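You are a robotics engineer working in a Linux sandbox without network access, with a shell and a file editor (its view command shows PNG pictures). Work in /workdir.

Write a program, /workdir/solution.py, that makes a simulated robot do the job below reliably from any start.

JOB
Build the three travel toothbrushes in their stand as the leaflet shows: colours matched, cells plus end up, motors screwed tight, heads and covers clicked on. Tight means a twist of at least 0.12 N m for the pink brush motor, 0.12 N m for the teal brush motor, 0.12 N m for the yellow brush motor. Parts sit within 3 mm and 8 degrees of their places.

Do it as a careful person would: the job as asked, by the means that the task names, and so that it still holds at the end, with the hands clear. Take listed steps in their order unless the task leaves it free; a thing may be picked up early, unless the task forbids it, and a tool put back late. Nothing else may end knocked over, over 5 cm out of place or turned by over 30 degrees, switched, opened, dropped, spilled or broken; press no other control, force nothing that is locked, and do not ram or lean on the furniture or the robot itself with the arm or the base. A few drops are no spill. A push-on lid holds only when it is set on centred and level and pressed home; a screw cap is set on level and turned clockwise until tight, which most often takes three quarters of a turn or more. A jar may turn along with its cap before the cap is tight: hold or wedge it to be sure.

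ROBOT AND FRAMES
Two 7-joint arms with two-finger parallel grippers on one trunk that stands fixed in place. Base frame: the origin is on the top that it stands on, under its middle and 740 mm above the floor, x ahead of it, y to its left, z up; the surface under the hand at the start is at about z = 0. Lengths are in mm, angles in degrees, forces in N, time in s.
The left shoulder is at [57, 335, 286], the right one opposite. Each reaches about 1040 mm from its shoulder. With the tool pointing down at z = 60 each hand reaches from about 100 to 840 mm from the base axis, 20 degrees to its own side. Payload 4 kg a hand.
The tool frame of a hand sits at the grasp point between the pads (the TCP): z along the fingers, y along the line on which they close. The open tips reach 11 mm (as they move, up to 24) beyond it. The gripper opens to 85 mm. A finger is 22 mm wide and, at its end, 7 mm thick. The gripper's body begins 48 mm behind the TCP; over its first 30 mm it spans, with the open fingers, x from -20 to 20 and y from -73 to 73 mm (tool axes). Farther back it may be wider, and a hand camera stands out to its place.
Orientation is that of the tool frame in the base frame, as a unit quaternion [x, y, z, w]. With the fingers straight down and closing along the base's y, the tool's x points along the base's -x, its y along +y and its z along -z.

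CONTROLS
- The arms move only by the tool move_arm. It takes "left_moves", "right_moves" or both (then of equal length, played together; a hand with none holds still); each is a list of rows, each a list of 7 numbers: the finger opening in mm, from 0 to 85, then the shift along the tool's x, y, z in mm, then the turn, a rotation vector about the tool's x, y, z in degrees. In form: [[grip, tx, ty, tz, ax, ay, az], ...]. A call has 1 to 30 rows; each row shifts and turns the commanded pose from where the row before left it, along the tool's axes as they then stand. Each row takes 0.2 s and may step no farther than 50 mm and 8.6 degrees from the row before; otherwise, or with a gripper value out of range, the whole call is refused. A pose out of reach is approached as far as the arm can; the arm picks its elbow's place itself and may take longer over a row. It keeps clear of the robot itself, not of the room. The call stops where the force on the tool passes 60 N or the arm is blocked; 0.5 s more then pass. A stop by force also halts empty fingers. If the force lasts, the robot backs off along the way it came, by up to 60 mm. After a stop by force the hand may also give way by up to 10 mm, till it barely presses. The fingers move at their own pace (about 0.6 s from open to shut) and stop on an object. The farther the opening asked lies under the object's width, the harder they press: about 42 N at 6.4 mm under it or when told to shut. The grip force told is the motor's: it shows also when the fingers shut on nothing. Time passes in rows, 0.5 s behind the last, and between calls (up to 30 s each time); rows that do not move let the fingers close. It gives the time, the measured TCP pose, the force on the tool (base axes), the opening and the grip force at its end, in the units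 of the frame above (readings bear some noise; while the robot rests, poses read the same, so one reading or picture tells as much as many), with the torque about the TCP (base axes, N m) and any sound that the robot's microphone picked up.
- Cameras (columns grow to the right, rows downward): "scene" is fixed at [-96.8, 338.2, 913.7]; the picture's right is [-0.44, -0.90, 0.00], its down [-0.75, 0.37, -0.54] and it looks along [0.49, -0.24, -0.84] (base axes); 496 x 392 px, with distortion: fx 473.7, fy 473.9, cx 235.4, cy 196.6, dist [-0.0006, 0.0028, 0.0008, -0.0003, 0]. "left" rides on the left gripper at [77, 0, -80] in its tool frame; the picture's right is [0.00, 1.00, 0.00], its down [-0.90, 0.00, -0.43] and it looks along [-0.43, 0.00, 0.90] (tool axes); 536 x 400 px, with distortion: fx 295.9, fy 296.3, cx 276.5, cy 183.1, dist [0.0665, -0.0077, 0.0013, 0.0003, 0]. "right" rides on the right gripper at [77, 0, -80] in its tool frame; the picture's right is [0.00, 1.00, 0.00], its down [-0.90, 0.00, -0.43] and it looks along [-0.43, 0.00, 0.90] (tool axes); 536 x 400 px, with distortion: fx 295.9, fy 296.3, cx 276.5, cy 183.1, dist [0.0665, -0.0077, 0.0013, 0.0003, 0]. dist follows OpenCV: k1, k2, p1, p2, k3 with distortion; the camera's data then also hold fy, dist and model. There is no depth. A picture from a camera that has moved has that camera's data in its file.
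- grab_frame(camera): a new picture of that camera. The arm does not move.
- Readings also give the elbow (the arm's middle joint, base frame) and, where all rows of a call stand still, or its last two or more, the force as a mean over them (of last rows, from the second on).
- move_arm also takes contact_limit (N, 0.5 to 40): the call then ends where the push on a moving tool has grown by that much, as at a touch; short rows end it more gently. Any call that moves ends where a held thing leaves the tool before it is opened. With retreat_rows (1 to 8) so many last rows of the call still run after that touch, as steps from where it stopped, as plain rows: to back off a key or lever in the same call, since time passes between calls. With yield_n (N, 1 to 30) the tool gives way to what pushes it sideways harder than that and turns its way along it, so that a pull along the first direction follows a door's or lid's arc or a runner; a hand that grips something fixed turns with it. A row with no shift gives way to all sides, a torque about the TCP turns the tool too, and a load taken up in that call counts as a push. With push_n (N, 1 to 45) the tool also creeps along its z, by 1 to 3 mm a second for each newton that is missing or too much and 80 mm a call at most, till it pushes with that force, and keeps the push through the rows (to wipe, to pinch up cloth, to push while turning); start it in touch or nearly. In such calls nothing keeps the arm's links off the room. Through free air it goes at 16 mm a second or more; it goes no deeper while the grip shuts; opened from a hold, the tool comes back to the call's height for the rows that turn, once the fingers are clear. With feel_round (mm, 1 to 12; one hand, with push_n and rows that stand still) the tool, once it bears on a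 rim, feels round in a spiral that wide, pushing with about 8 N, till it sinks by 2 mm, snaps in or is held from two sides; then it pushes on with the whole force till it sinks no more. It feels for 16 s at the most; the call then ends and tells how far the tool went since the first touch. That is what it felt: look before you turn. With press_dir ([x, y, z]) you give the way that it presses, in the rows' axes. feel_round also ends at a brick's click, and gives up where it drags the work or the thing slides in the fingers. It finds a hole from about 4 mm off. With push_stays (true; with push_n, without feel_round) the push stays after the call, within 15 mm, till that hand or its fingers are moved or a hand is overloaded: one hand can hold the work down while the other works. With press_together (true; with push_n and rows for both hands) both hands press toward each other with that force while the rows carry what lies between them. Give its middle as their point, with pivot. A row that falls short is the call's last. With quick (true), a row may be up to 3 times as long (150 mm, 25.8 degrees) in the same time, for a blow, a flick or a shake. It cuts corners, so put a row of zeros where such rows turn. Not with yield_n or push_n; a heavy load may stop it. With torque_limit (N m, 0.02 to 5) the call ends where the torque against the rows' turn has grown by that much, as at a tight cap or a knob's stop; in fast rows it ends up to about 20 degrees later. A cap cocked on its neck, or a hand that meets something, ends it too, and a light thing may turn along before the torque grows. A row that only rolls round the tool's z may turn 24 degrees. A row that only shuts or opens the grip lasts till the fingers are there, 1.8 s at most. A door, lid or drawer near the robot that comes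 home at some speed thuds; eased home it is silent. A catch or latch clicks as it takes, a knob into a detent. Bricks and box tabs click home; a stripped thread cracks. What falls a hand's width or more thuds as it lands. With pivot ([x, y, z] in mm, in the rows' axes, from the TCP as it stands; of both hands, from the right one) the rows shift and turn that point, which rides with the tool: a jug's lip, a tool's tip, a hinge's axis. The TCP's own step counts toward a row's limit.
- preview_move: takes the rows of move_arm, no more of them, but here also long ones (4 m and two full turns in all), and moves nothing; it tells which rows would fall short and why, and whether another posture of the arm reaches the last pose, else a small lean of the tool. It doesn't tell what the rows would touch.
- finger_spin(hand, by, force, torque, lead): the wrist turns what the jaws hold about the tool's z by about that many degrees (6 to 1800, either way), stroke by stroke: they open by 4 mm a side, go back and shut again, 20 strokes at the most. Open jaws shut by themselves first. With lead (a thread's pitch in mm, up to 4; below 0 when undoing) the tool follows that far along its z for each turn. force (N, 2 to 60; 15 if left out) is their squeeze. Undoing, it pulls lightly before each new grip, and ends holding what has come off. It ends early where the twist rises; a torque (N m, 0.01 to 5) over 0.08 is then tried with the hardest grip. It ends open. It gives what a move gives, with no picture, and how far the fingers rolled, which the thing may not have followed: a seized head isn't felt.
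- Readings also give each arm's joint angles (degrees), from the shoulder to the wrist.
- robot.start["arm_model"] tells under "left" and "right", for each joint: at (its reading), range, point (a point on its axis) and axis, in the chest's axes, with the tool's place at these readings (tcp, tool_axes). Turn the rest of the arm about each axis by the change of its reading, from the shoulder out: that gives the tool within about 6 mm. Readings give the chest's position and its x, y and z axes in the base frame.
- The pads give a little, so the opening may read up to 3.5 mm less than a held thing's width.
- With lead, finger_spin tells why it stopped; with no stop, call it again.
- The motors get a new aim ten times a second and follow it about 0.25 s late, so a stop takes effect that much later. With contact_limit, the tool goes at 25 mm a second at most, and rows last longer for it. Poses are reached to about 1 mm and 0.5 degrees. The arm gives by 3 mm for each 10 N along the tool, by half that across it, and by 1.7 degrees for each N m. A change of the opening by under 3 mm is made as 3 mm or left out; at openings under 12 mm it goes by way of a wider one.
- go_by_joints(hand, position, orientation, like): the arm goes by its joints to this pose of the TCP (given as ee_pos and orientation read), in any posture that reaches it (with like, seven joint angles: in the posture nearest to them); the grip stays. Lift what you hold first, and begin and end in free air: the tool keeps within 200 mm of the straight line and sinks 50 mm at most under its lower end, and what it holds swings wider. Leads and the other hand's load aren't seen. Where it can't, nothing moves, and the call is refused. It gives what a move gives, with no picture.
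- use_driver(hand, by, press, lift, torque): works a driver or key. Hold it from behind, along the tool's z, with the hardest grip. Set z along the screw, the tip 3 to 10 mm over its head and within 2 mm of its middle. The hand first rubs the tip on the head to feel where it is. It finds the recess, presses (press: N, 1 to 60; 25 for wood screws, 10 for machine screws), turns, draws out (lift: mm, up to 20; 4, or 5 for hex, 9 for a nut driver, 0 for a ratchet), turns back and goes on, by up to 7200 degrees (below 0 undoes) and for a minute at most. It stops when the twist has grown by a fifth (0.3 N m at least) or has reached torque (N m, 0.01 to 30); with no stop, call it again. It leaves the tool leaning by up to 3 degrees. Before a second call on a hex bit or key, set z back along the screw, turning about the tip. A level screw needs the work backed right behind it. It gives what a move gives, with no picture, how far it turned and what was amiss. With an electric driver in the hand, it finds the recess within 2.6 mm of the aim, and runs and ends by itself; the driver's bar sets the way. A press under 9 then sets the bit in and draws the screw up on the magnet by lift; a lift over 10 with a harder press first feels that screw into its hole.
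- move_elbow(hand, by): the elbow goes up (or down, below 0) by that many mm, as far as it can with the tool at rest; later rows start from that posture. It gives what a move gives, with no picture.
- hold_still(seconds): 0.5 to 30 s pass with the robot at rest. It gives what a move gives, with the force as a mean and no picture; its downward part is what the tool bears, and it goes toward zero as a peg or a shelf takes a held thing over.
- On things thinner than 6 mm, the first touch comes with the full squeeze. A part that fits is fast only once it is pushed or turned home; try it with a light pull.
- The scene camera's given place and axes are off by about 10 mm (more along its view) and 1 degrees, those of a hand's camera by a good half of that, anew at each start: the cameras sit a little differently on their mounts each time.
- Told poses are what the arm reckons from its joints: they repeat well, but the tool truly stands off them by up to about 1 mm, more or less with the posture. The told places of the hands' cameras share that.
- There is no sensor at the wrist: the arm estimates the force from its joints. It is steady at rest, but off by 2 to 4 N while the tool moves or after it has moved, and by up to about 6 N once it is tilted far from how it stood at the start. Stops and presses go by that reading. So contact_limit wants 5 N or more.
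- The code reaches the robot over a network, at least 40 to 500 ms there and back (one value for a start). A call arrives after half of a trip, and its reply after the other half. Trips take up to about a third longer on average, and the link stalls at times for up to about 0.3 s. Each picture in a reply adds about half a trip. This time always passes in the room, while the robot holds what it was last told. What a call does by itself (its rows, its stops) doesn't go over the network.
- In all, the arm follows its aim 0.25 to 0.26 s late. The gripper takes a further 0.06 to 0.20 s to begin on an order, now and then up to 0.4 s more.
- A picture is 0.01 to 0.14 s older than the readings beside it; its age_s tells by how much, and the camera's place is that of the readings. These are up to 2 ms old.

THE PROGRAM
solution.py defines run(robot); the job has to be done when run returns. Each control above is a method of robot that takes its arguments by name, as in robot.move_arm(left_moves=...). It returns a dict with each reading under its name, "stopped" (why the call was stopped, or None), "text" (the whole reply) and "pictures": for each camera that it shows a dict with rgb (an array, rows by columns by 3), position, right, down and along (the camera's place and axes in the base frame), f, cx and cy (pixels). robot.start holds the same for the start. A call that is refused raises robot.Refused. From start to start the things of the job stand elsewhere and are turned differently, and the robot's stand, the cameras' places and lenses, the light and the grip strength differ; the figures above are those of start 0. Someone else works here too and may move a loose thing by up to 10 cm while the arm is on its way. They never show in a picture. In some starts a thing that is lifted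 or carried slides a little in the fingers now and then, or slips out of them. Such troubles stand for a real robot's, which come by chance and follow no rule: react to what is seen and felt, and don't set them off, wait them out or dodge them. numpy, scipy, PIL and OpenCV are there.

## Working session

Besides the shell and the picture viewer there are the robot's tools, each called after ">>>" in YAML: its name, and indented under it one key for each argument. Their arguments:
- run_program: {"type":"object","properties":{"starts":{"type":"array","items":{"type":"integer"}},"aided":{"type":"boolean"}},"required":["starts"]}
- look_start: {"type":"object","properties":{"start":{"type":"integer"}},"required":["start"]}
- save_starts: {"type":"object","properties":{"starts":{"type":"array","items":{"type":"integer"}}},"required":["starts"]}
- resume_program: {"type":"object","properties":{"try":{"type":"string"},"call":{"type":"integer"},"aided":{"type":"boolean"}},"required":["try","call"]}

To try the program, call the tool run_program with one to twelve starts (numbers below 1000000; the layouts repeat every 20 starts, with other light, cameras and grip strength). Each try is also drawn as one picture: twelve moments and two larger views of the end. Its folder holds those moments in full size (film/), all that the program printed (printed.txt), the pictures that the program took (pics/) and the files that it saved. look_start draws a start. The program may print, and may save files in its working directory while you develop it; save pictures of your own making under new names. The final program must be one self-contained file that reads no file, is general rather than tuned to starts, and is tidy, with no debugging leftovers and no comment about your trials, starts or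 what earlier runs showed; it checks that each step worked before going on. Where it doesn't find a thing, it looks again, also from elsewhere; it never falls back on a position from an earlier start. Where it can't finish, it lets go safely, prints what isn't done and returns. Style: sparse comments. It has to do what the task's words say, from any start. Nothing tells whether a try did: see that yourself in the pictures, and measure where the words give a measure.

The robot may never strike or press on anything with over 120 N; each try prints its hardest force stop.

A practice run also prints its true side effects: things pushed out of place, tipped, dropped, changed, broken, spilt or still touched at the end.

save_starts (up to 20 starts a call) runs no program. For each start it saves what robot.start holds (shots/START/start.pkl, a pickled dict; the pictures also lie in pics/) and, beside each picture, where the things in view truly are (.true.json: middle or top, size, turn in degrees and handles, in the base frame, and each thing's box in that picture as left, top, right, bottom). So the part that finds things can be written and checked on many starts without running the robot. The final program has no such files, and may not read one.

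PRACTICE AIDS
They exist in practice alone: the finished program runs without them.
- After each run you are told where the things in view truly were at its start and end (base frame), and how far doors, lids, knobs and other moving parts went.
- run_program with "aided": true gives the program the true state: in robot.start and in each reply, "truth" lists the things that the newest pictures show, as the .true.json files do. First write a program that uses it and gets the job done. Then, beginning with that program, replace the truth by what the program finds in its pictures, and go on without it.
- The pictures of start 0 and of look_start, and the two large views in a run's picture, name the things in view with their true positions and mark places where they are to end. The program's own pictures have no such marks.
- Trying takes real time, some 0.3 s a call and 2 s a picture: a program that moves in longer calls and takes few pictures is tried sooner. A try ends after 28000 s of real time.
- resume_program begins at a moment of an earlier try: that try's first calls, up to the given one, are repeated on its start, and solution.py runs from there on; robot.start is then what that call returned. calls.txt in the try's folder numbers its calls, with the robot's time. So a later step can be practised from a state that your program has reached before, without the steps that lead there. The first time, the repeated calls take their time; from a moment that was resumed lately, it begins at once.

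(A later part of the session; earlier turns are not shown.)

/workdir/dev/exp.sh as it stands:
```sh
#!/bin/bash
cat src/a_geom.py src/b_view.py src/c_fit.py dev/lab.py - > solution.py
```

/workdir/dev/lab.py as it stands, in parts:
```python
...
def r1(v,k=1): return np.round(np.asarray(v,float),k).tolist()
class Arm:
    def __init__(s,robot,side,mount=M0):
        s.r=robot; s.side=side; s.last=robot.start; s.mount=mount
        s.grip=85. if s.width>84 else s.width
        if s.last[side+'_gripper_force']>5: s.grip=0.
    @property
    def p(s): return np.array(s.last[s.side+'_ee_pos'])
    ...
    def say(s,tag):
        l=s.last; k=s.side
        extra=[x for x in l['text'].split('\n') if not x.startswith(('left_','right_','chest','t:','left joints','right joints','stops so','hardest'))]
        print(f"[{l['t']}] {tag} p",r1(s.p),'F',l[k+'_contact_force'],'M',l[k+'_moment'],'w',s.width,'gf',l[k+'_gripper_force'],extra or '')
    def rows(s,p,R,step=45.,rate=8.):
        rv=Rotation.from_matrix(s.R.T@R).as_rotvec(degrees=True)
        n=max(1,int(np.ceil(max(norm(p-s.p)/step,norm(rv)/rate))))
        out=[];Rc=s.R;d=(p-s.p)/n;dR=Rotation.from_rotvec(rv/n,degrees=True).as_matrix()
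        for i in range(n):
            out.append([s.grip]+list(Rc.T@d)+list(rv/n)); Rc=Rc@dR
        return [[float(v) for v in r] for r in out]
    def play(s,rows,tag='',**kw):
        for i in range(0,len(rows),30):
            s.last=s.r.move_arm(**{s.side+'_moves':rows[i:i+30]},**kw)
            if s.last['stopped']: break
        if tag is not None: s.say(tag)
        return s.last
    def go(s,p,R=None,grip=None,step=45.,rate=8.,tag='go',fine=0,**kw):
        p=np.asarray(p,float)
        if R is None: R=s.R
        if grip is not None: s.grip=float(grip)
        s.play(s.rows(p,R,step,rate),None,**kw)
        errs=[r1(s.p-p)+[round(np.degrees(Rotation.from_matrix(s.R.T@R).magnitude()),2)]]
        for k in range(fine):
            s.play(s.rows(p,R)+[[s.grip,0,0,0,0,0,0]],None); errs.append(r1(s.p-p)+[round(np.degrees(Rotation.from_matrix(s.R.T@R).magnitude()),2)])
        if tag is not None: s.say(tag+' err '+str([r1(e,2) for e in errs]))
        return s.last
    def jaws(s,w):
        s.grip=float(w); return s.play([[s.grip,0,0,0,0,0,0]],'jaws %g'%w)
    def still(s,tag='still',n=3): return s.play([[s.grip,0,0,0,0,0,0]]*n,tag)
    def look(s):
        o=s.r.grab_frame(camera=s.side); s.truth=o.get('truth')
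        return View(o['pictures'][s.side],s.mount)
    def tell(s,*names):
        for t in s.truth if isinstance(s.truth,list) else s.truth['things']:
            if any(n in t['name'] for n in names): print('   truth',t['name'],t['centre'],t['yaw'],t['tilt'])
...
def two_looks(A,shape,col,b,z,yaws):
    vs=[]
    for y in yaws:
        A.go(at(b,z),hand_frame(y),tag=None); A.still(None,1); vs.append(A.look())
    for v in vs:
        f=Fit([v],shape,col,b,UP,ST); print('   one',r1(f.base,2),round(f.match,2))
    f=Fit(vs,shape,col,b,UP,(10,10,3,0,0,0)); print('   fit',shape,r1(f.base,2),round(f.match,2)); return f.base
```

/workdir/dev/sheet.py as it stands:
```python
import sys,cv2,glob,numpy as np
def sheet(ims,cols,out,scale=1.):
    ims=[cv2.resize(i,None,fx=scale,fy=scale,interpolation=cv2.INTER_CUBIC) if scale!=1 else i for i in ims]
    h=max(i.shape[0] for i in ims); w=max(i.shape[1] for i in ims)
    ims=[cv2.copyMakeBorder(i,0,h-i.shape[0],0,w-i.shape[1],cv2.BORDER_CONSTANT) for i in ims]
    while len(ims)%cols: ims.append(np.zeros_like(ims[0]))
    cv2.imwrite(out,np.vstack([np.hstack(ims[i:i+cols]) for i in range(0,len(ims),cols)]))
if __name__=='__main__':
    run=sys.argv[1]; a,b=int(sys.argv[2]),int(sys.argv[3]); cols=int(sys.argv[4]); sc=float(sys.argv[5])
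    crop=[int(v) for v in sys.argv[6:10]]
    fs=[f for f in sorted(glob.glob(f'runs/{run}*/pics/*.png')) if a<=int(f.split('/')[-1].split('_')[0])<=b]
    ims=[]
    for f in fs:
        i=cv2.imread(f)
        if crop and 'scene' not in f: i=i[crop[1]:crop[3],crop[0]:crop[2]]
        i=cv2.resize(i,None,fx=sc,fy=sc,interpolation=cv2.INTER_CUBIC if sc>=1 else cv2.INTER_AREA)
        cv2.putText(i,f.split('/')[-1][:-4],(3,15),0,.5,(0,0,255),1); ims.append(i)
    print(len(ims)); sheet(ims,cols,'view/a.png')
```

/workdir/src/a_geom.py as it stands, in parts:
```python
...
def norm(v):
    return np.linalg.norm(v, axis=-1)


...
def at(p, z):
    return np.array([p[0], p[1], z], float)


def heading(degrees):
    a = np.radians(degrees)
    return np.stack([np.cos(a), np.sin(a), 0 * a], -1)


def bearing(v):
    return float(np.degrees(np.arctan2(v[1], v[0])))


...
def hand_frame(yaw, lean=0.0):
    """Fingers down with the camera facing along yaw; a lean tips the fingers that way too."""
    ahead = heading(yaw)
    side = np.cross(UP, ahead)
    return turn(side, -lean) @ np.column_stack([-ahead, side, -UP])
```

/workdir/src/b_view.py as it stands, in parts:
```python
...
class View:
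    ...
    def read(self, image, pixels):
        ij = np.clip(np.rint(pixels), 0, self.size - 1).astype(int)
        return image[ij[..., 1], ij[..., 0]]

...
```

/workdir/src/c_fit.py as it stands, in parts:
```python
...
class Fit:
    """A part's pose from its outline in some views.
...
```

>>> run_program:
  starts: [0]
  aided: true

```text
start 0: the program ran to its end; ended at 88 s after 77 calls; force stops 0; side effects: none; picture: runs/005_start0/film.png
truly, at the start (base frame, mm): stone toothbrush stand middle [438.0, 73.0, 12.0], turned -4.0 degrees; pink brush handle middle [448.0, -1.0, 29.0], turned -146.0 degrees; battery cell middle [650.0, 126.0, 25.0], turned -49.0 degrees; black seal ring middle [718.0, 16.0, 19.0], turned 180.0 degrees; teal brush handle middle [481.0, -85.0, 29.0], turned 86.0 degrees; battery cell middle [646.0, -23.0, 33.0], turned 38.0 degrees; black seal ring middle [660.0, 16.0, 19.0], turned 180.0 degrees; yellow brush handle middle [748.0, 95.0, 29.0], turned 164.0 degrees; battery cell middle [589.0, 147.0, 25.0], turned -99.0 degrees; black seal ring middle [602.0, 16.0, 19.0], turned 180.0 degrees; pink brush motor middle [221.0, 206.0, 13.0], turned 139.0 degrees; pink brush head middle [174.0, 29.0, 42.0], turned -173.0 degrees; pink brush cover middle [320.0, -32.0, 13.0], turned 78.0 degrees; teal brush motor middle [111.0, 159.0, 13.0], turned -26.0 degrees; teal brush head middle [117.0, 22.0, 42.0], turned -173.0 degrees; teal brush cover middle [406.0, -56.0, 13.0], turned -7.0 degrees
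truly, at the end (base frame, mm): stone toothbrush stand middle [438.0, 73.0, 12.0], turned -4.0 degrees; pink brush handle middle [369.0, 77.0, 33.0], turned -163.0 degrees; battery cell middle [650.0, 126.0, 25.0], turned -49.0 degrees; black seal ring middle [718.0, 16.0, 19.0], turned 180.0 degrees; teal brush handle middle [481.0, -85.0, 29.0], turned 86.0 degrees; battery cell middle [646.0, -23.0, 33.0], turned 38.0 degrees; black seal ring middle [660.0, 16.0, 19.0], turned 180.0 degrees; yellow brush handle middle [748.0, 95.0, 29.0], turned 164.0 degrees; battery cell middle [369.0, 77.0, 33.0], turned -108.0 degrees; black seal ring middle [602.0, 16.0, 19.0], turned 180.0 degrees; pink brush motor middle [221.0, 206.0, 13.0], turned 139.0 degrees; pink brush head middle [174.0, 29.0, 42.0], turned -173.0 degrees; pink brush cover middle [320.0, -32.0, 13.0], turned 78.0 degrees; teal brush motor middle [111.0, 159.0, 13.0], turned -26.0 degrees; teal brush head middle [117.0, 22.0, 42.0], turned -173.0 degrees; teal brush cover middle [406.0, -56.0, 13.0], turned -7.0 degrees
] F [-4.1, 2.1, 17.9] M [0.04, -0.06, 0.13] w 24.0 gf 42.3 
[47.6] still p [368.9, 76.8, 51.7] F [-4.0, 1.8, 17.6] M [0.09, -0.09, 0.01] w 24.0 gf 41.3 
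   truth stone toothbrush stand [438.0, 73.0, 12.0] -4.0 0
   truth pink brush handle [369.0, 77.0, 33.0] -163.0 0
[49.5] jaws 40 p [369.0, 76.7, 51.6] F [-0.1, 1.1, -0.6] M [-0.1, -0.11, 0.0] w 40.0 gf 0.0 
[50.5] go err [[0.0, 1.0, -8.1, 0.16]] p [368.4, 78.8, 101.9] F [0.5, 0.3, -0.3] M [0.0, 0.08, 0.12] w 40.0 gf 0.1 
   one [368.77, 76.36, 5.0] 0.51
   one [370.29, 77.28, 5.0] 0.56
   one [368.75, 76.6, 5.0] 0.46
   fit handle [368.85, 77.58, 2.84] 0.61
[62.6] go err [[0.0, 0.5, -1.4, 0.36]] p [589.0, 147.5, 108.6] F [-1.1, -0.4, 0.0] M [0.18, -0.24, -0.03] w 34.8 gf 0.1 
   one [590.23, 147.71, -0.0] 0.83
   one [589.31, 147.39, -0.0] 0.84
   fit cell [589.36, 147.89, -1.35] 0.85
[72.1] go err [[-0.1, -0.4, 0.4, 0.52], [0.4, 1.0, 0.1, 0.28]] p [589.8, 148.9, 90.1] F [-1.2, 1.1, -0.2] M [-0.1, -0.21, 0.0] w 34.8 gf 0.1 
[74.3] go err [[-0.8, -0.6, -0.7, 0.0], [-0.2, 0.5, 0.0, 0.11]] p [589.2, 148.4, 58.0] F [-0.9, 0.0, -0.3] M [-0.01, -0.19, -0.03] w 34.8 gf 0.1 
[75.5] jaws 0 p [589.1, 148.3, 57.9] F [-0.9, 0.0, -0.2] M [-0.02, -0.2, 0.0] w 14.0 gf 41.0 
[76.7] go err [[1.0, 0.3, 0.6, 0.14]] p [590.4, 148.2, 130.6] F [0.8, -1.1, -0.1] M [0.3, 0.08, -0.03] w 14.0 gf 42.1 
[78.7] go err [[-0.9, -0.6, 0.7, 0.14]] p [367.9, 77.0, 130.7] F [0.9, 0.5, -1.9] M [0.0, 0.08, 0.0] w 14.0 gf 41.6 
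[80.5] go err [[0.4, -0.3, -0.2, 0.38], [0.4, -0.2, -0.0, 0.38]] p [369.2, 77.4, 122.8] F [1.4, 0.4, -1.1] M [-0.01, 0.15, -0.02] w 14.0 gf 41.3 
[84.2] go err [[-0.6, 0.1, 3.4, 0.16]] p [368.6, 77.5, 86.2] F [0.2, -0.1, 0.1] M [0.2, -0.01, 0.05] w 14.0 gf 41.8 ["stopped in row 14 (left hand): the force on the tool changed by as much as was asked; the commanded pose now lies on the row's line, as far along as the tool got"]
[85.4] still p [368.7, 77.5, 86.2] F [0.2, -0.1, -0.1] M [0.18, 0.0, 0.04] w 14.0 gf 41.9 
   truth battery cell [650.0, 126.0, 25.0] -49.0 0
   truth battery cell [646.0, -23.0, 33.0] 38.0 0
   truth battery cell [368.0, 76.0, 53.0] -99.0 1
[86.5] jaws 25 p [368.8, 77.7, 86.2] F [0.0, 0.0, -1.0] M [0.16, -0.05, 0.0] w 24.4 gf 0.1 
[87.3] go err [[0.1, 0.7, 0.0, 0.16]] p [368.9, 78.3, 110.0] F [-0.4, 0.7, -2.4] M [-0.01, -0.14, -0.01] w 24.4 gf 0.1 
   truth battery cell [650.0, 126.0, 25.0] -49.0 0
   truth battery cell [646.0, -23.0, 33.0] 38.0 0
   truth battery cell [369.0, 77.0, 33.0] -108.0 0
```

```bash
cd /workdir; head -50 runs/005_start0/printed.txt | cut -c1-260;  python3 dev/sheet.py 005 1 200 6 1.0 136 100 416 400
```

```text
[1.6] go err [[-0.4, -0.5, 0.5, 0.16]] p [434.6, -220.5, 520.5] F [-1.6, 0.3, 0.8] M [0.02, -0.33, 0.03] w 85.2 gf 0.0 
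[4.5] go err [[0.0, -0.5, 0.0, 0.36]] p [448.0, -0.5, 150.0] F [-0.6, 0.0, -0.8] M [0.03, -0.04, 0.01] w 50.4 gf 0.1 
   one [448.71, 0.18, -0.0] 0.9
   one [448.38, 0.06, -0.0] 0.99
   fit handle [448.41, 0.28, -0.38] 0.99
[15.0] go err [[0.1, 0.0, 0.1, 0.27], [-0.5, 0.2, -0.7, 0.16], [0.5, -0.2, 0.8, 0.16]] p [448.9, 0.1, 90.8] F [-0.2, 1.2, 0.3] M [-0.2, -0.01, 0.12] w 50.4 gf 0.0 
[17.2] go err [[-0.3, -0.9, -0.6, 0.11], [0.3, 0.2, 0.9, 0.0]] p [448.7, 0.5, 50.9] F [0.1, 0.3, -0.3] M [0.0, -0.03, -0.03] w 50.4 gf 0.0 
[18.4] jaws 0 p [448.9, 0.5, 50.9] F [-0.2, 0.9, -0.5] M [-0.12, -0.01, 0.07] w 24.8 gf 41.9 
[19.6] go err [[-0.2, 1.2, -0.1, 0.16]] p [448.2, 1.5, 119.9] F [0.4, 1.0, -0.5] M [-0.03, -0.04, 0.06] w 24.8 gf 42.0 
   truth pink brush handle [448.0, 0.0, 98.0] -146.0 0
[22.0] go err [[0.4, -0.6, 0.3, 0.11], [-0.1, -0.2, -0.2, 0.16]] p [368.4, 77.6, 99.8] F [0.2, -0.9, -0.3] M [0.11, 0.05, 0.01] w 24.8 gf 42.2 
[368.36502007  77.78737612  24.00019794]
[23.9] go err [[-0.5, 0.6, -0.2, 0.47], [0.6, -0.2, 0.1, 0.51]] p [369.0, 77.6, 80.1] F [0.0, 0.4, -0.6] M [0.02, 0.01, 0.03] w 24.8 gf 41.9 
[25.5] go err [[-0.5, -0.5, -0.1, 0.0]] p [368.5, 77.1, 73.9] F [-0.2, 0.4, -0.5] M [-0.14, 0.02, 0.09] w 24.8 gf 42.3 
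[26.7] still p [368.7, 77.0, 74.2] F [0.0, 0.5, -0.4] M [-0.12, 0.02, 0.08] w 24.8 gf 41.2 
[27.9] go err [[-0.1, 0.3, -0.1, 0.0]] p [368.6, 77.3, 69.9] F [-0.2, 0.3, -0.4] M [-0.05, -0.03, 0.02] w 24.8 gf 42.1 
[29.1] still p [368.7, 77.3, 70.2] F [-0.2, 0.1, -0.3] M [-0.03, -0.01, 0.04] w 24.8 gf 41.2 
[30.3] go err [[-0.2, 0.0, -0.1, 0.0]] p [368.5, 77.3, 65.9] F [-0.8, 0.3, -0.2] M [-0.07, 0.0, 0.02] w 24.8 gf 42.1 
[31.5] still p [368.7, 77.3, 66.1] F [-0.7, 0.4, -0.1] M [-0.07, 0.0, 0.03] w 24.8 gf 41.4 
[32.7] go err [[0.1, -0.1, -0.5, 0.0]] p [368.8, 77.2, 61.5] F [-0.6, 1.2, -0.7] M [-0.05, -0.04, 0.08] w 24.8 gf 41.0 
[34.0] still p [368.9, 77.2, 61.8] F [-0.5, 1.4, -0.6] M [-0.09, -0.04, 0.08] w 24.8 gf 41.9 
[35.0] go err [[-0.2, 0.1, -0.3, 0.0]] p [368.7, 77.3, 57.7] F [0.1, 0.7, -0.4] M [0.0, -0.02, 0.11] w 24.8 gf 42.5 
[36.2] still p [368.9, 77.3, 58.1] F [0.3, 0.6, -0.4] M [-0.02, 0.0, 0.12] w 24.8 gf 41.8 
[37.2] go err [[-0.3, 0.4, 0.1, 0.0]] p [368.6, 77.7, 55.1] F [0.4, 0.6, -1.2] M [0.09, 0.01, 0.09] w 24.8 gf 41.4 
[38.4] still p [368.8, 77.7, 55.0] F [0.5, 0.5, -1.3] M [0.06, 0.04, 0.06] w 24.8 gf 42.0 
[39.9] go err [[0.0, 0.0, 10.0, 0.0]] p [368.8, 77.7, 55.0] F [-0.2, 0.5, -0.9] M [0.08, -0.08, 0.05] w 24.8 gf 42.2 ["stopped in row 4 (left hand): the force on the tool changed by as much as was asked; the commanded pose now lies on the row's line, as far al
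[41.1] still p [368.8, 77.6, 55.0] F [0.0, 0.5, -1.3] M [0.09, -0.04, 0.02] w 24.8 gf 41.6 
[43.3] push p [368.8, 77.6, 54.9] F [-4.9, 4.7, 24.3] M [0.14, 0.0, 0.03] w 24.8 gf 41.6 
   truth stone toothbrush stand [438.0, 73.0, 12.0] -4.0 0
   truth pink brush handle [368.0, 76.0, 33.0] -147.0 0
[46.5] twist p [368.9, 76.8, 51.7] F [-4.1, 2.1, 17.9] M [0.04, -0.06, 0.13] w 24.0 gf 42.3 
[47.6] still p [368.9, 76.8, 51.7] F [-4.0, 1.8, 17.6] M [0.09, -0.09, 0.01] w 24.0 gf 41.3 
   truth stone toothbrush stand [438.0, 73.0, 12.0] -4.0 0
   truth pink brush handle [369.0, 77.0, 33.0] -163.0 0
[49.5] jaws 40 p [369.0, 76.7, 51.6] F [-0.1, 1.1, -0.6] M [-0.1, -0.11, 0.0] w 40.0 gf 0.0 
[50.5] go err [[0.0, 1.0, -8.1, 0.16]] p [368.4, 78.8, 101.9] F [0.5, 0.3, -0.3] M [0.0, 0.08, 0.12] w 40.0 gf 0.1 
   one [368.77, 76.36, 5.0] 0.51
   one [370.29, 77.28, 5.0] 0.56
   one [368.75, 76.6, 5.0] 0.46
   fit handle [368.85, 77.58, 2.84] 0.61
[62.6] go err [[0.0, 0.5, -1.4, 0.36]] p [589.0, 147.5, 108.6] F [-1.1, -0.4, 0.0] M [0.18, -0.24, -0.03] w 34.8 gf 0.1 
   one [590.23, 147.71, -0.0] 0.83
   one [589.31, 147.39, -0.0] 0.84
   fit cell [589.36, 147.89, -1.35] 0.85
[72.1] go err [[-0.1, -0.4, 0.4, 0.52], [0.4, 1.0, 0.1, 0.28]] p [589.8, 148.9, 90.1] F [-1.2, 1.1, -0.2] M [-0.1, -0.21, 0.0] w 34.8 gf 0.1 
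[74.3] go err [[-0.8, -0.6, -0.7, 0.0], [-0.2, 0.5, 0.0, 0.11]] p [589.2, 148.4, 58.0] F [-0.9, 0.0, -0.3] M [-0.01, -0.19, -0.03] w 34.8 gf 0.1 
[75.5] jaws 0 p [589.1, 148.3, 57.9] F [-0.9, 0.0, -0.2] M [-0.02, -0.2, 0.0] w 14.0 gf 41.0 
[76.7] go err [[1.0, 0.3, 0.6, 0.14]] p [590.4, 148.2, 130.6] F [0.8, -1.1, -0.1] M [0.3, 0.08, -0.03] w 14.0 gf 42.1 
[78.7] go err [[-0.9, -0.6, 0.7, 0.14]] p [367.9, 77.0, 130.7] F [0.9, 0.5, -1.9] M [0.0, 0.08, 0.0] w 14.0 gf 41.6 
[80.5] go err [[0.4, -0.3, -0.2, 0.38], [0.4, -0.2, -0.0, 0.38]] p [369.2, 77.4, 122.8] F [1.4, 0.4, -1.1] M [-0.01, 0.15, -0.02] w 14.0 gf 41.3 
17
```

View /workdir/view/a.png

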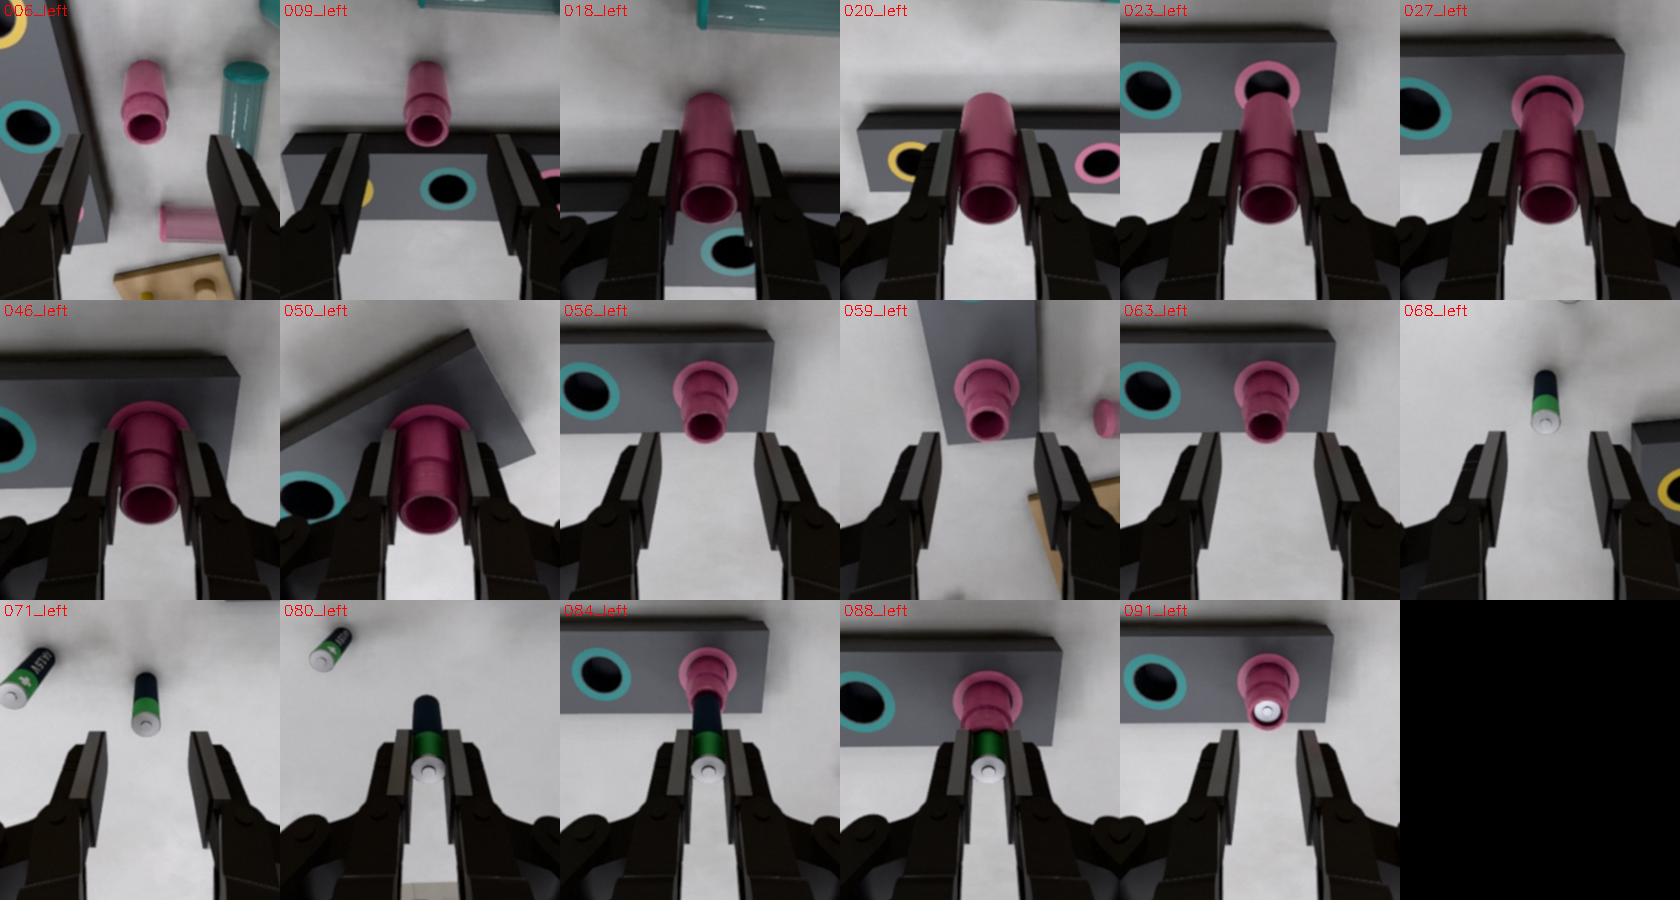

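```bash
cd /workdir; tail -3 runs/005_start0/calls.txt; dev/exp.sh <<'E'
def run(robot):
    A=Arm(robot,'left'); A.grip=40.
    def gbj(p,R,like=None):
        t=A.last['t']
        try:
            A.last=robot.go_by_joints(hand='left',position=[float(v) for v in p],orientation=[float(v) for v in Rotation.from_matrix(R).as_quat()],like=like or A.last['left_joint angles'])
        except robot.Refused as e: print('refused',e); return
        print('gbj',r1(A.last['t']-t),r1(A.p-p),round(np.degrees(Rotation.from_matrix(A.R.T@R).magnitude()),2),A.last['left_joint angles'],A.last['stopped'])
    def hold(p,R,n=3,d=0.5):
        out=[]
        for k in range(n):
            A.last=robot.hold_still(seconds=d); out.append(r1(A.p-p)+[round(float(np.degrees(Rotation.from_matrix(A.R.T@R).magnitude())),2)])
        print('  hold',out)
    R=hand_frame(90)
    for p in ([400,90,140],[400,90,135],[401,90,135],[550,100,140]):
        p=np.array(p,float); gbj(p,R); hold(p,R)
    print(A.last['text'])
    for d in ([0,0,-30],[0.5,0,0],[0,0.5,0],[-0.3,0,0],[0,0,30],[40,0,0],[0,0,-2],[0,0,0],[0,0,0]):
        p=p+d; A.play([[40.]+[float(v) for v in R.T@d]+[0,0,0]],None); print('step',d,r1(A.p-p)); hold(p,R)
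    for k in range(3):
        A.still(None,5); print('still',r1(A.p-p))
    A.go([602,17,100],hand_frame(86),grip=45)
    r=two_looks(A,'ring',None,np.array([602,17,17.]),75,[170,86])
    gbj(at(r,70),hand_frame(86)); hold(at(r,70),hand_frame(86),1)
    A.play([[45.,0,0,15,0,0,0]]*2+[[45.,0,0,1.5,0,0,0]],'down'); A.look()
    for w in (32,29,26,23):
        A.jaws(w); A.look()
    A.play([[A.grip,0,0,-10,0,0,0]]*4,'up'); A.look(); A.tell('ring')
E
```

```text
75 86.5 s move_arm
76 87.3 s move_arm
77 87.5 s grab_frame
```

>>> resume_program:
  try: "005_start0"
  call: 77
  aided: true

```text
start 0: the program ran to its end; ended at 170 s after 76 calls; force stops 0; side effects: tb seal2 is still touched; picture: runs/006_start0/film.png
truly, at the start (base frame, mm): stone toothbrush stand middle [438.0, 73.0, 12.0], turned -4.0 degrees; pink brush handle middle [448.0, -1.0, 29.0], turned -146.0 degrees; battery cell middle [650.0, 126.0, 25.0], turned -49.0 degrees; black seal ring middle [718.0, 16.0, 19.0], turned 180.0 degrees; teal brush handle middle [481.0, -85.0, 29.0], turned 86.0 degrees; battery cell middle [646.0, -23.0, 33.0], turned 38.0 degrees; black seal ring middle [660.0, 16.0, 19.0], turned 180.0 degrees; yellow brush handle middle [748.0, 95.0, 29.0], turned 164.0 degrees; battery cell middle [589.0, 147.0, 25.0], turned -99.0 degrees; black seal ring middle [602.0, 16.0, 19.0], turned 180.0 degrees; pink brush motor middle [221.0, 206.0, 13.0], turned 139.0 degrees; pink brush head middle [174.0, 29.0, 42.0], turned -173.0 degrees; pink brush cover middle [320.0, -32.0, 13.0], turned 78.0 degrees; teal brush motor middle [111.0, 159.0, 13.0], turned -26.0 degrees; teal brush head middle [117.0, 22.0, 42.0], turned -173.0 degrees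; teal brush cover middle [406.0, -56.0, 13.0], turned -7.0 degrees
truly, at the end (base frame, mm): stone toothbrush stand middle [438.0, 73.0, 12.0], turned -4.0 degrees; pink brush handle middle [369.0, 77.0, 33.0], turned -163.0 degrees; battery cell middle [650.0, 126.0, 25.0], turned -49.0 degrees; black seal ring middle [718.0, 16.0, 19.0], turned -180.0 degrees; teal brush handle middle [481.0, -85.0, 29.0], turned 86.0 degrees; battery cell middle [645.0, -23.0, 33.0], turned 38.0 degrees; black seal ring middle [660.0, 16.0, 19.0], turned -180.0 degrees; yellow brush handle middle [748.0, 95.0, 29.0], turned 164.0 degrees; battery cell middle [369.0, 77.0, 33.0], turned -108.0 degrees; black seal ring middle [602.0, 16.0, 59.0], turned 180.0 degrees; pink brush motor middle [221.0, 206.0, 13.0], turned 139.0 degrees; pink brush head middle [174.0, 29.0, 42.0], turned -173.0 degrees; pink brush cover middle [320.0, -32.0, 13.0], turned 78.0 degrees; teal brush motor middle [111.0, 159.0, 13.0], turned -26.0 degrees; teal brush head middle [117.0, 22.0, 42.0], turned -173.0 degrees; teal brush cover middle [406.0, -56.0, 13.0], turned -7.0 degrees
tact_force: [-1.4, 0.6, 0.6]
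right_mean force: [-1.35, 0.55, 0.6]
right_moment: [0.0, -0.32, 0.02]
right_grip_width: 85.2
right_gripper_force: 0.0
right_joint angles: [-5.8, 18.2, -39.5, 48.3, 12.9, 116.8, 153.7]
right_elbow: [186.2, -349.9, 687.1]
chest position: [-0.2, -0.1, 285.8]
chest axes: [[1.0, 0.0, 0.0], [0.0, 1.0, 0.0], [0.0, 0.0, 1.0]]
step [0, 0, -30] [0.2, 0.2, -0.6]
  hold [[0.2, 0.1, -0.3, 0.23], [0.2, 0.1, -0.4, 0.23], [0.2, 0.1, -0.4, 0.23]]
step [0.5, 0, 0] [-0.3, 0.1, -0.4]
  hold [[-0.3, 0.1, -0.4, 0.23], [-0.3, 0.1, -0.4, 0.23], [-0.3, 0.1, -0.3, 0.23]]
step [0, 0.5, 0] [-0.3, -0.4, -0.4]
  hold [[-0.3, -0.4, -0.4, 0.23], [-0.3, -0.4, -0.4, 0.23], [-0.3, -0.4, -0.4, 0.23]]
step [-0.3, 0, 0] [0.0, -0.4, -0.4]
  hold [[0.0, -0.4, -0.4, 0.23], [0.0, -0.4, -0.4, 0.23], [0.0, -0.4, -0.4, 0.23]]
step [0, 0, 30] [-0.4, 0.0, -0.3]
  hold [[-0.2, -0.1, -0.1, 0.16], [-0.2, -0.1, -0.1, 0.16], [-0.2, -0.1, -0.1, 0.16]]
step [40, 0, 0] [0.5, 0.1, -0.1]
  hold [[0.2, 0.3, 0.3, 0.16], [0.1, 0.3, 0.2, 0.16], [0.1, 0.3, 0.3, 0.16]]
step [0, 0, -2] [0.1, 0.4, -0.3]
  hold [[0.2, 0.3, 0.0, 0.18], [0.2, 0.3, 0.0, 0.18], [0.2, 0.3, 0.0, 0.18]]
step [0, 0, 0] [0.2, 0.3, 0.0]
  hold [[0.2, 0.3, 0.0, 0.16], [0.2, 0.3, 0.0, 0.18], [0.2, 0.3, 0.0, 0.18]]
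step [0, 0, 0] [0.2, 0.3, 0.0]
  hold [[0.2, 0.3, 0.0, 0.18], [0.2, 0.3, 0.0, 0.18], [0.2, 0.3, 0.0, 0.16]]
still [0.2, 0.3, 0.0]
still [0.2, 0.3, 0.0]
still [0.2, 0.3, 0.0]
[150.6] go err [[-0.1, 0.3, 1.2, 0.2]] p [601.9, 17.3, 101.2] F [-0.2, 1.4, 0.1] M [-0.18, -0.05, 0.0] w 45.6 gf 0.1 
   one [603.01, 17.36, 17.0] 0.9
   one [602.52, 17.16, 17.0] 0.83
   fit ring [602.57, 17.45, 17.24] 0.8
gbj 1.1 [0.3, 0.4, -0.1] 0.25 [25.6, 56.2, -9.6, 61.3, 9.1, 63.2, 58.6] None
  hold [[0.2, 0.3, 0.1, 0.25]]
[162.3] down p [602.6, 17.7, 38.6] F [-0.3, -0.3, 1.4] M [0.2, -0.06, 0.07] w 45.6 gf 0.1 
[163.7] jaws 32 p [602.6, 17.7, 38.7] F [-0.3, -0.2, 1.3] M [0.18, -0.06, 0.1] w 31.6 gf 0.1 
[165.1] jaws 29 p [602.6, 17.7, 38.7] F [-0.4, -0.4, 1.3] M [0.2, -0.07, 0.08] w 28.4 gf 0.1 
[166.6] jaws 26 p [602.6, 17.7, 38.7] F [-0.2, -0.3, 1.5] M [0.21, -0.11, 0.11] w 27.2 gf 4.9 
[168.2] jaws 23 p [602.6, 17.7, 38.7] F [-0.2, -0.2, 1.5] M [0.17, -0.08, 0.11] w 27.2 gf 18.8 
[169.8] up p [602.6, 17.1, 78.9] F [-0.4, 0.8, -0.3] M [-0.09, -0.11, -0.04] w 27.2 gf 18.9 
   truth black seal ring [718.0, 16.0, 19.0] -180.0 0
   truth black seal ring [660.0, 16.0, 19.0] -180.0 0
   truth black seal ring [602.0, 16.0, 59.0] 180.0 1
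```

```bash
cd /workdir; head -14 runs/006_start0/printed.txt | cut -c1-260; tail -2 runs/006_start0/calls.txt; ls runs/006_start0/pics | grep png | tr '\n' ' ';  python3 dev/sheet.py 006 1 300 4 2.5 196 170 356 330
```

```text
gbj 1.2 [0.4, 0.2, 0.1] 0.23 [11.9, 30.6, -33.0, 105.6, 21.0, 50.1, 34.9] None
  hold [[0.3, 0.2, 0.2, 0.23], [0.2, 0.2, 0.1, 0.23], [0.2, 0.2, 0.1, 0.23]]
gbj 0.8 [-0.3, -0.5, -0.4] 0.3 [12.4, 31.1, -32.6, 106.0, 21.4, 49.3, 34.3] None
  hold [[0.1, -0.1, 0.1, 0.23], [0.1, -0.1, 0.1, 0.23], [0.1, -0.1, 0.1, 0.23]]
gbj 0.8 [-0.1, -0.7, 0.0] 0.23 [12.3, 31.1, -32.6, 105.8, 21.4, 49.4, 34.5] None
  hold [[-0.1, -0.7, -0.1, 0.23], [-0.1, -0.7, -0.1, 0.23], [-0.1, -0.7, -0.1, 0.23]]
gbj 2.2 [0.2, 0.1, -0.3] 0.23 [19.7, 40.6, -9.5, 80.0, 7.3, 60.2, 59.4] None
  hold [[0.2, 0.2, -0.1, 0.16], [0.2, 0.2, -0.2, 0.16], [0.2, 0.2, -0.2, 0.16]]
t: 105.9
left_ee_pos: [550.2, 100.2, 139.8]
left_orientation: [-0.707, 0.707, 0.001, 0.001]
left_contact_force: [0.0, -0.3, -0.4]
left_mean force: [0.15, -0.27, -0.27]
left_moment: [-0.02, -0.01, -0.04]
152 169.8 s move_arm
153 169.9 s grab_frame
092_left.png 161_left.png 165_left.png 169_left.png 171_left.png 173_left.png 176_left.png 178_left.png 180_left.png 9
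```

View /workdir/view/a.png

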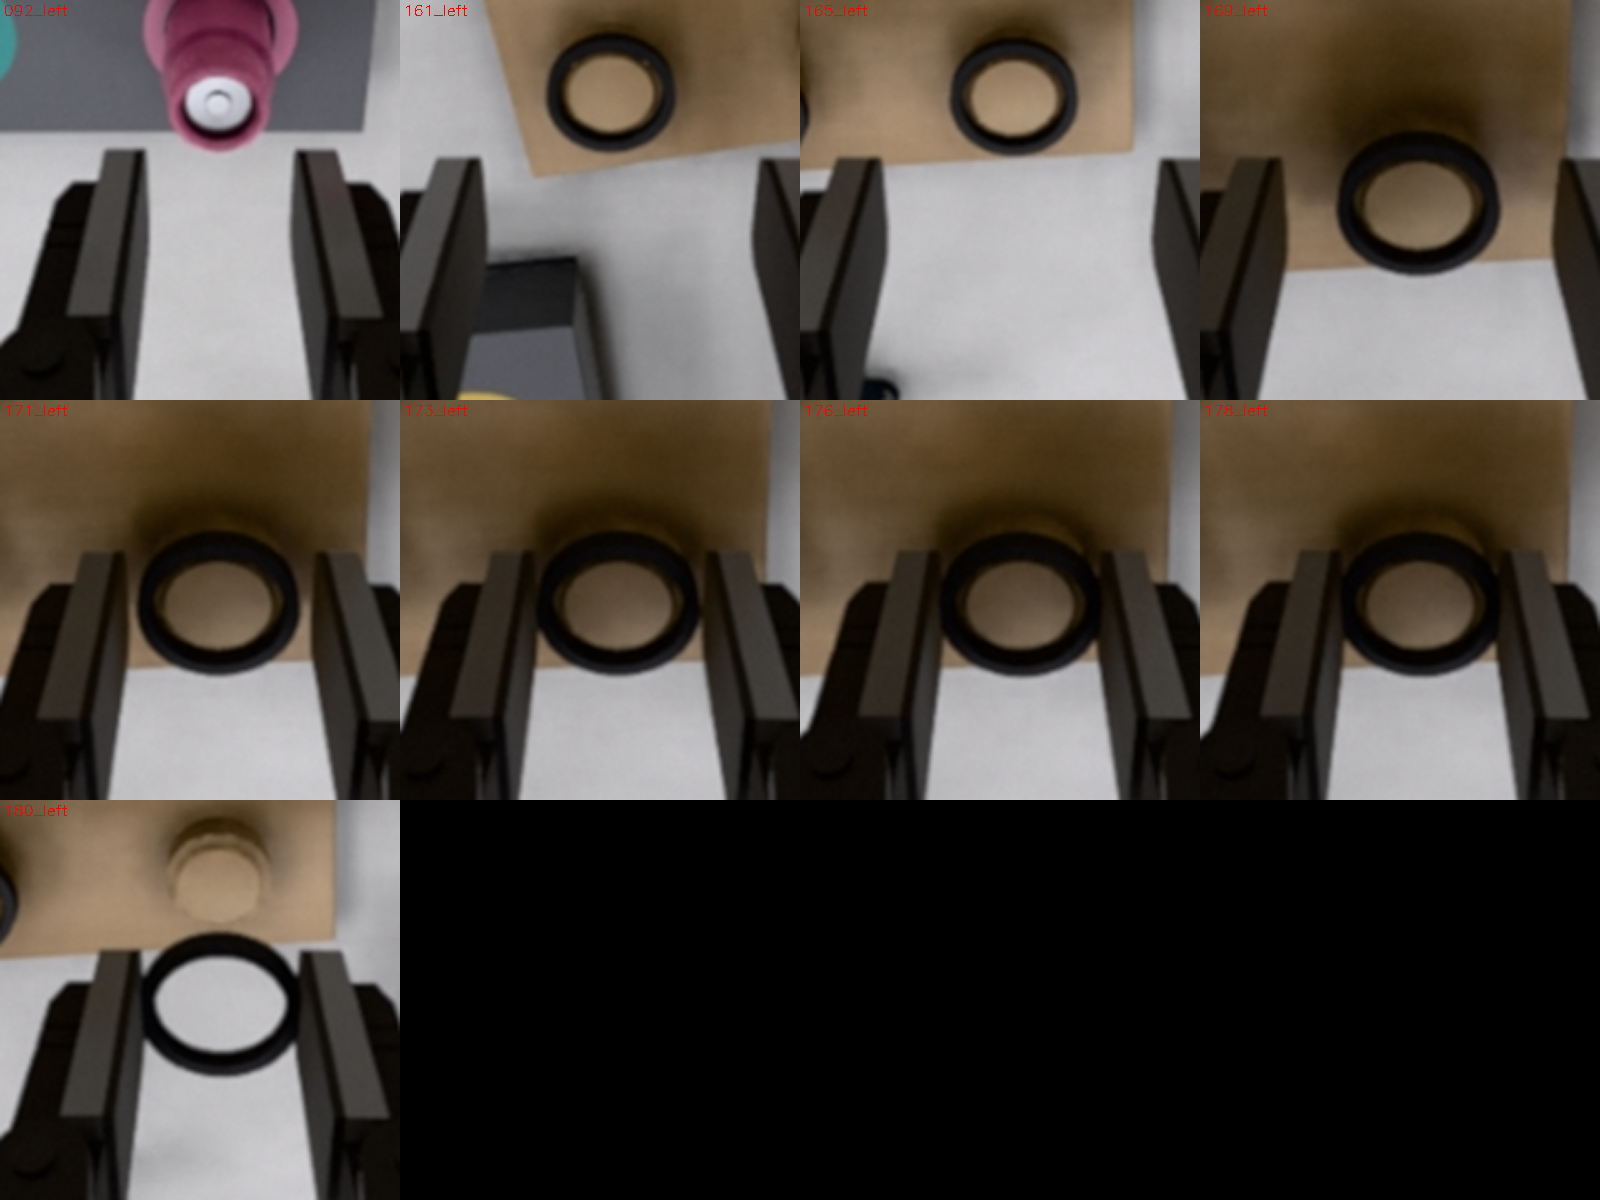

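```bash
cd /workdir; python3 - <<'E'
s=open('dev/lab.py').read()
a=s.index("    def rows(s"); b=s.index("    def jaws(s")
s=s[:a]+'''    def rows(s,p,R,step=45.,rate=8.):
        rv=Rotation.from_matrix(s.cR.T@R).as_rotvec(degrees=True)
        n=max(1,int(np.ceil(max(norm(p-s.cp)/step,norm(rv)/rate))))
        out=[];Rc=s.cR;d=(p-s.cp)/n;dR=Rotation.from_rotvec(rv/n,degrees=True).as_matrix()
        for i in range(n):
            out.append([s.grip]+list(Rc.T@d)+list(rv/n)); Rc=Rc@dR
        return [[float(v) for v in r] for r in out]
    def play(s,rows,tag='',**kw):
        for i in range(0,len(rows),30):
            s.last=s.r.move_arm(**{s.side+'_moves':rows[i:i+30]},**kw)
            if s.last['stopped']: break
        for r in rows:
            s.cp=s.cp+s.cR@r[1:4]; s.cR=s.cR@Rotation.from_rotvec(r[4:],degrees=True).as_matrix()
        if s.last['stopped'] or 'push_n' in kw or norm(s.cp-s.p)>12: s.cp,s.cR=s.p,s.R
        if tag is not None: s.say(tag)
        return s.last
    def go(s,p,R=None,grip=None,step=45.,rate=8.,tag='go',extra=0,**kw):
        p=np.asarray(p,float)
        if R is None: R=s.cR
        if grip is not None: s.grip=float(grip)
        s.play(s.rows(p,R,step,rate)+[[s.grip,0,0,0,0,0,0]]*extra,None,**kw)
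        if tag is not None: s.say(tag+' err '+str(r1(s.p-p)))
        return s.last
    def gbj(s,p,R,like=None):
        s.last=s.r.go_by_joints(hand=s.side,position=[float(v) for v in p],orientation=[float(v) for v in Rotation.from_matrix(R).as_quat()],like=like or s.last[s.side+'_joint angles'])
        s.cp,s.cR=np.array(p,float),R; s.say('gbj '+str(s.last[s.side+'_joint angles']))
    def spin(s,**kw):
        s.last=s.r.finger_spin(hand=s.side,**kw); s.cp,s.cR=s.p,s.R; s.grip=s.width; s.say('spin '+str(kw))
'''+s[b:]
s=s.replace("        if s.last[side+'_gripper_force']>5: s.grip=0.","        if s.last[side+'_gripper_force']>5: s.grip=0.\n        s.cp,s.cR=s.p,s.R")
s=s.replace("A.go(at(b,z),hand_frame(y),tag=None); A.still(None,1); vs","A.go(at(b,z),hand_frame(y),tag=None,extra=3); vs")
open('dev/lab.py','w').write(s)
E
dev/exp.sh <<'E'
def run(robot):
    A=Arm(robot,'left'); A.grip=23.
    hh=np.array([368.85,77.5,4]); R=hand_frame(86)
    A.go(at(A.p,130)); A.gbj(at(hh,110),R)
    A.go(at(hh,86),extra=3); A.look()
    A.go(at(hh,71),step=2,contact_limit=6); A.still(); A.look(); A.tell('ring')
    A.jaws(36); A.go(at(hh,110),extra=2); A.look(); A.tell('ring','pink brush handle')
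    # motor: relay
    c=np.array([221,206,13.]); ax=heading(139)
    R=hand_frame(139,20); g=c-10*ax
    A.go([330,150,170],grip=45)
    A.gbj(g-90*R[:,2],R,like=[-10,45,-70,135,60,60,-100]); A.still(); v=A.look()
    f=Fit([v],'motor','pink',c-31.5*ax,ax,LY); print(f.base,bearing(f.axis),f.match)
    g=f.base+22*f.axis; R=hand_frame(bearing(f.axis),20)
    tcp=g-15*R[:,2]
    A.go(tcp-40*R[:,2],R); A.go(tcp,step=10,contact_limit=8); A.jaws(0); A.look()
    A.go(tcp+[0,0,100]); 
    R2=hand_frame(-60,20); g2=np.array([400,220,13.]); 
    A.gbj(g2-15*R2[:,2]+[0,0,100],R2,like=[0,40,-20,100,20,50,170]); A.go(A.cp-[0,0,99.5],step=20); A.jaws(45); A.go(A.cp+[0,0,100]); A.look(); A.tell('pink brush motor')
    ax=heading(-60); R=hand_frame(-60,-45)
    A.gbj(g2-80*R[:,2]+[0,0,20],R); A.still(); v=A.look()
    f=Fit([v],'motor','pink',g2-22*ax,ax,LY); print(f.base,bearing(f.axis),f.match)
    g=f.base+26*f.axis; R=hand_frame(bearing(f.axis),-45); tcp=g-13*R[:,2]+[0,0,3]
    A.go(tcp-40*R[:,2],R); A.go(tcp,step=10,contact_limit=8); A.jaws(0); A.look()
    rel=R.T@(f.base-tcp); print('rel',rel,R.T@f.axis)
    A.go(tcp+[0,0,100]); A.look(); A.tell('pink brush motor')
    R2=hand_frame(bearing(f.axis),45); spot=np.array([400,220,0.])
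    A.go(spot-R2@rel+[0,0,90],R2); A.look(); A.tell('pink brush motor')
    A.go(spot-R2@rel+[0,0,5],step=20); A.go(spot-R2@rel-[0,0,3],step=2,contact_limit=6); A.look(); A.jaws(45); A.go(A.cp-60*R2[:,2]); A.look(); A.tell('pink brush motor')
    robot.grab_frame(camera='scene')
E
```

```text
(no output)
```

>>> resume_program:
  try: "006_start0"
  call: 152
  aided: true

```text
start 0: the program ran to its end; ended at 235 s after 42 calls; force stops 0; side effects: none; picture: runs/007_start0/film.png
truly, at the start (base frame, mm): stone toothbrush stand middle [438.0, 73.0, 12.0], turned -4.0 degrees; pink brush handle middle [448.0, -1.0, 29.0], turned -146.0 degrees; battery cell middle [650.0, 126.0, 25.0], turned -49.0 degrees; black seal ring middle [718.0, 16.0, 19.0], turned 180.0 degrees; teal brush handle middle [481.0, -85.0, 29.0], turned 86.0 degrees; battery cell middle [646.0, -23.0, 33.0], turned 38.0 degrees; black seal ring middle [660.0, 16.0, 19.0], turned 180.0 degrees; yellow brush handle middle [748.0, 95.0, 29.0], turned 164.0 degrees; battery cell middle [589.0, 147.0, 25.0], turned -99.0 degrees; black seal ring middle [602.0, 16.0, 19.0], turned 180.0 degrees; pink brush motor middle [221.0, 206.0, 13.0], turned 139.0 degrees; pink brush head middle [174.0, 29.0, 42.0], turned -173.0 degrees; pink brush cover middle [320.0, -32.0, 13.0], turned 78.0 degrees; teal brush motor middle [111.0, 159.0, 13.0], turned -26.0 degrees; teal brush head middle [117.0, 22.0, 42.0], turned -173.0 degrees; teal brush cover middle [406.0, -56.0, 13.0], turned -7.0 degrees
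truly, at the end (base frame, mm): stone toothbrush stand middle [438.0, 73.0, 12.0], turned -4.0 degrees; pink brush handle middle [369.0, 77.0, 33.0], turned -163.0 degrees; battery cell middle [650.0, 126.0, 25.0], turned -49.0 degrees; black seal ring middle [718.0, 16.0, 19.0], turned -180.0 degrees; teal brush handle middle [481.0, -85.0, 29.0], turned 86.0 degrees; battery cell middle [645.0, -23.0, 33.0], turned 38.0 degrees; black seal ring middle [660.0, 16.0, 19.0], turned -180.0 degrees; yellow brush handle middle [748.0, 95.0, 29.0], turned 164.0 degrees; battery cell middle [369.0, 77.0, 33.0], turned -108.0 degrees; black seal ring middle [368.0, 76.0, 50.0], turned -180.0 degrees; pink brush motor middle [401.0, 219.0, 32.0], turned 129.0 degrees; pink brush head middle [174.0, 29.0, 42.0], turned -173.0 degrees; pink brush cover middle [320.0, -32.0, 13.0], turned 78.0 degrees; teal brush motor middle [111.0, 159.0, 13.0], turned -26.0 degrees; teal brush head middle [117.0, 22.0, 42.0], turned -173.0 degrees; teal brush cover middle [406.0, -56.0, 13.0], turned -7.0 degrees
.7, 0.2, 0.4] p [241.7, 188.0, 65.1] F [-0.2, 1.1, 0.8] M [-0.25, -0.16, -0.02] w 45.2 gf 0.1 
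[194.8] go err [-0.3, -0.6, -0.3] p [231.8, 196.3, 26.8] F [0.0, 1.4, 0.2] M [-0.05, -0.02, 0.12] w 45.2 gf 0.2 
[196.5] jaws 0 p [232.2, 196.8, 26.8] F [-0.1, 1.8, 0.7] M [-0.14, -0.07, 0.15] w 25.6 gf 41.6 
[197.9] go err [0.1, -0.1, 0.4] p [232.2, 196.8, 127.5] F [0.1, 1.2, -0.7] M [-0.18, 0.02, 0.13] w 25.6 gf 41.8 
[210.2] gbj [-49.7, 46.5, -81.6, 130.6, 62.4, 38.4, 168.5] p [397.2, 223.8, 127.6] F [0.2, -0.1, -1.2] M [-0.01, -0.11, 0.09] w 25.6 gf 41.8 
[211.8] go err [0.3, -0.2, -0.2] p [397.7, 224.2, 27.4] F [-0.3, -0.7, -0.6] M [0.11, -0.19, 0.12] w 25.6 gf 42.0 
[212.8] jaws 45 p [397.7, 224.1, 27.7] F [0.0, -0.8, -0.9] M [0.19, -0.19, 0.21] w 45.2 gf 0.1 
[214.1] go err [0.4, -0.1, 0.1] p [397.8, 224.3, 127.7] F [-0.2, -0.2, -1.4] M [-0.12, -0.13, 0.1] w 45.2 gf 0.1 
   truth pink brush motor [403.0, 209.0, 13.0] -150.0 90
[218.2] gbj [14.8, 67.0, -46.9, 72.3, 44.7, 106.0, 173.4] p [428.4, 170.7, 88.9] F [0.1, 2.2, 1.4] M [-0.37, -0.03, 0.18] w 45.2 gf 0.1 
[219.4] still p [428.4, 171.0, 89.1] F [0.0, 2.2, 1.5] M [-0.38, -0.05, 0.19] w 45.2 gf 0.0 
[387.65563165 237.62534401  12.99993133] -60.15287952366702 0.8444444444444444
[220.4] go err [0.3, -0.2, 0.2] p [419.5, 182.4, 53.7] F [0.5, 2.1, -0.4] M [-0.15, 0.08, 0.13] w 45.2 gf 0.0 
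[222.6] go err [-0.4, -0.1, 0.0] p [404.8, 207.0, 25.2] F [0.4, 1.6, 0.1] M [-0.11, 0.0, 0.13] w 45.2 gf 0.0 
[224.3] jaws 0 p [404.9, 206.8, 25.5] F [0.4, 1.6, 0.5] M [-0.13, -0.02, 0.13] w 25.2 gf 41.4 
rel [ 1.62634559e+01 -4.91601290e-16  3.35060967e+01] [-7.07106779e-01  2.41812035e-17 -7.07106783e-01]
[225.8] go err [-0.1, -0.4, 0.5] p [405.1, 206.7, 125.7] F [0.0, 2.5, -0.3] M [-0.22, 0.02, 0.14] w 25.2 gf 41.9 
   truth pink brush motor [403.0, 209.0, 113.0] -149.0 90
[229.1] go err [0.7, -0.3, 0.3] p [394.6, 230.3, 125.5] F [0.8, -1.3, -2.2] M [0.04, -0.16, 0.15] w 25.2 gf 42.0 
   truth pink brush motor [401.0, 218.0, 122.0] 129.0 0
[230.9] go err [0.9, -0.5, 0.3] p [394.8, 230.1, 40.5] F [1.1, -0.4, -1.8] M [0.01, -0.14, -0.02] w 25.2 gf 42.2 
[232.3] go err [0.8, 0.2, 2.6] p [394.7, 230.8, 34.8] F [0.7, 0.2, 3.9] M [0.06, -0.16, -0.09] w 25.2 gf 42.0 
[233.9] jaws 45 p [394.7, 230.7, 34.8] F [1.1, -0.5, -1.3] M [0.05, -0.07, -0.11] w 45.2 gf 0.0 
[234.9] go err [0.5, 0.4, 1.2] p [373.3, 267.8, 75.8] F [0.3, -2.1, -2.3] M [0.03, -0.18, 0.05] w 45.2 gf 0.0 
   truth pink brush motor [401.0, 219.0, 32.0] 129.0 0
```

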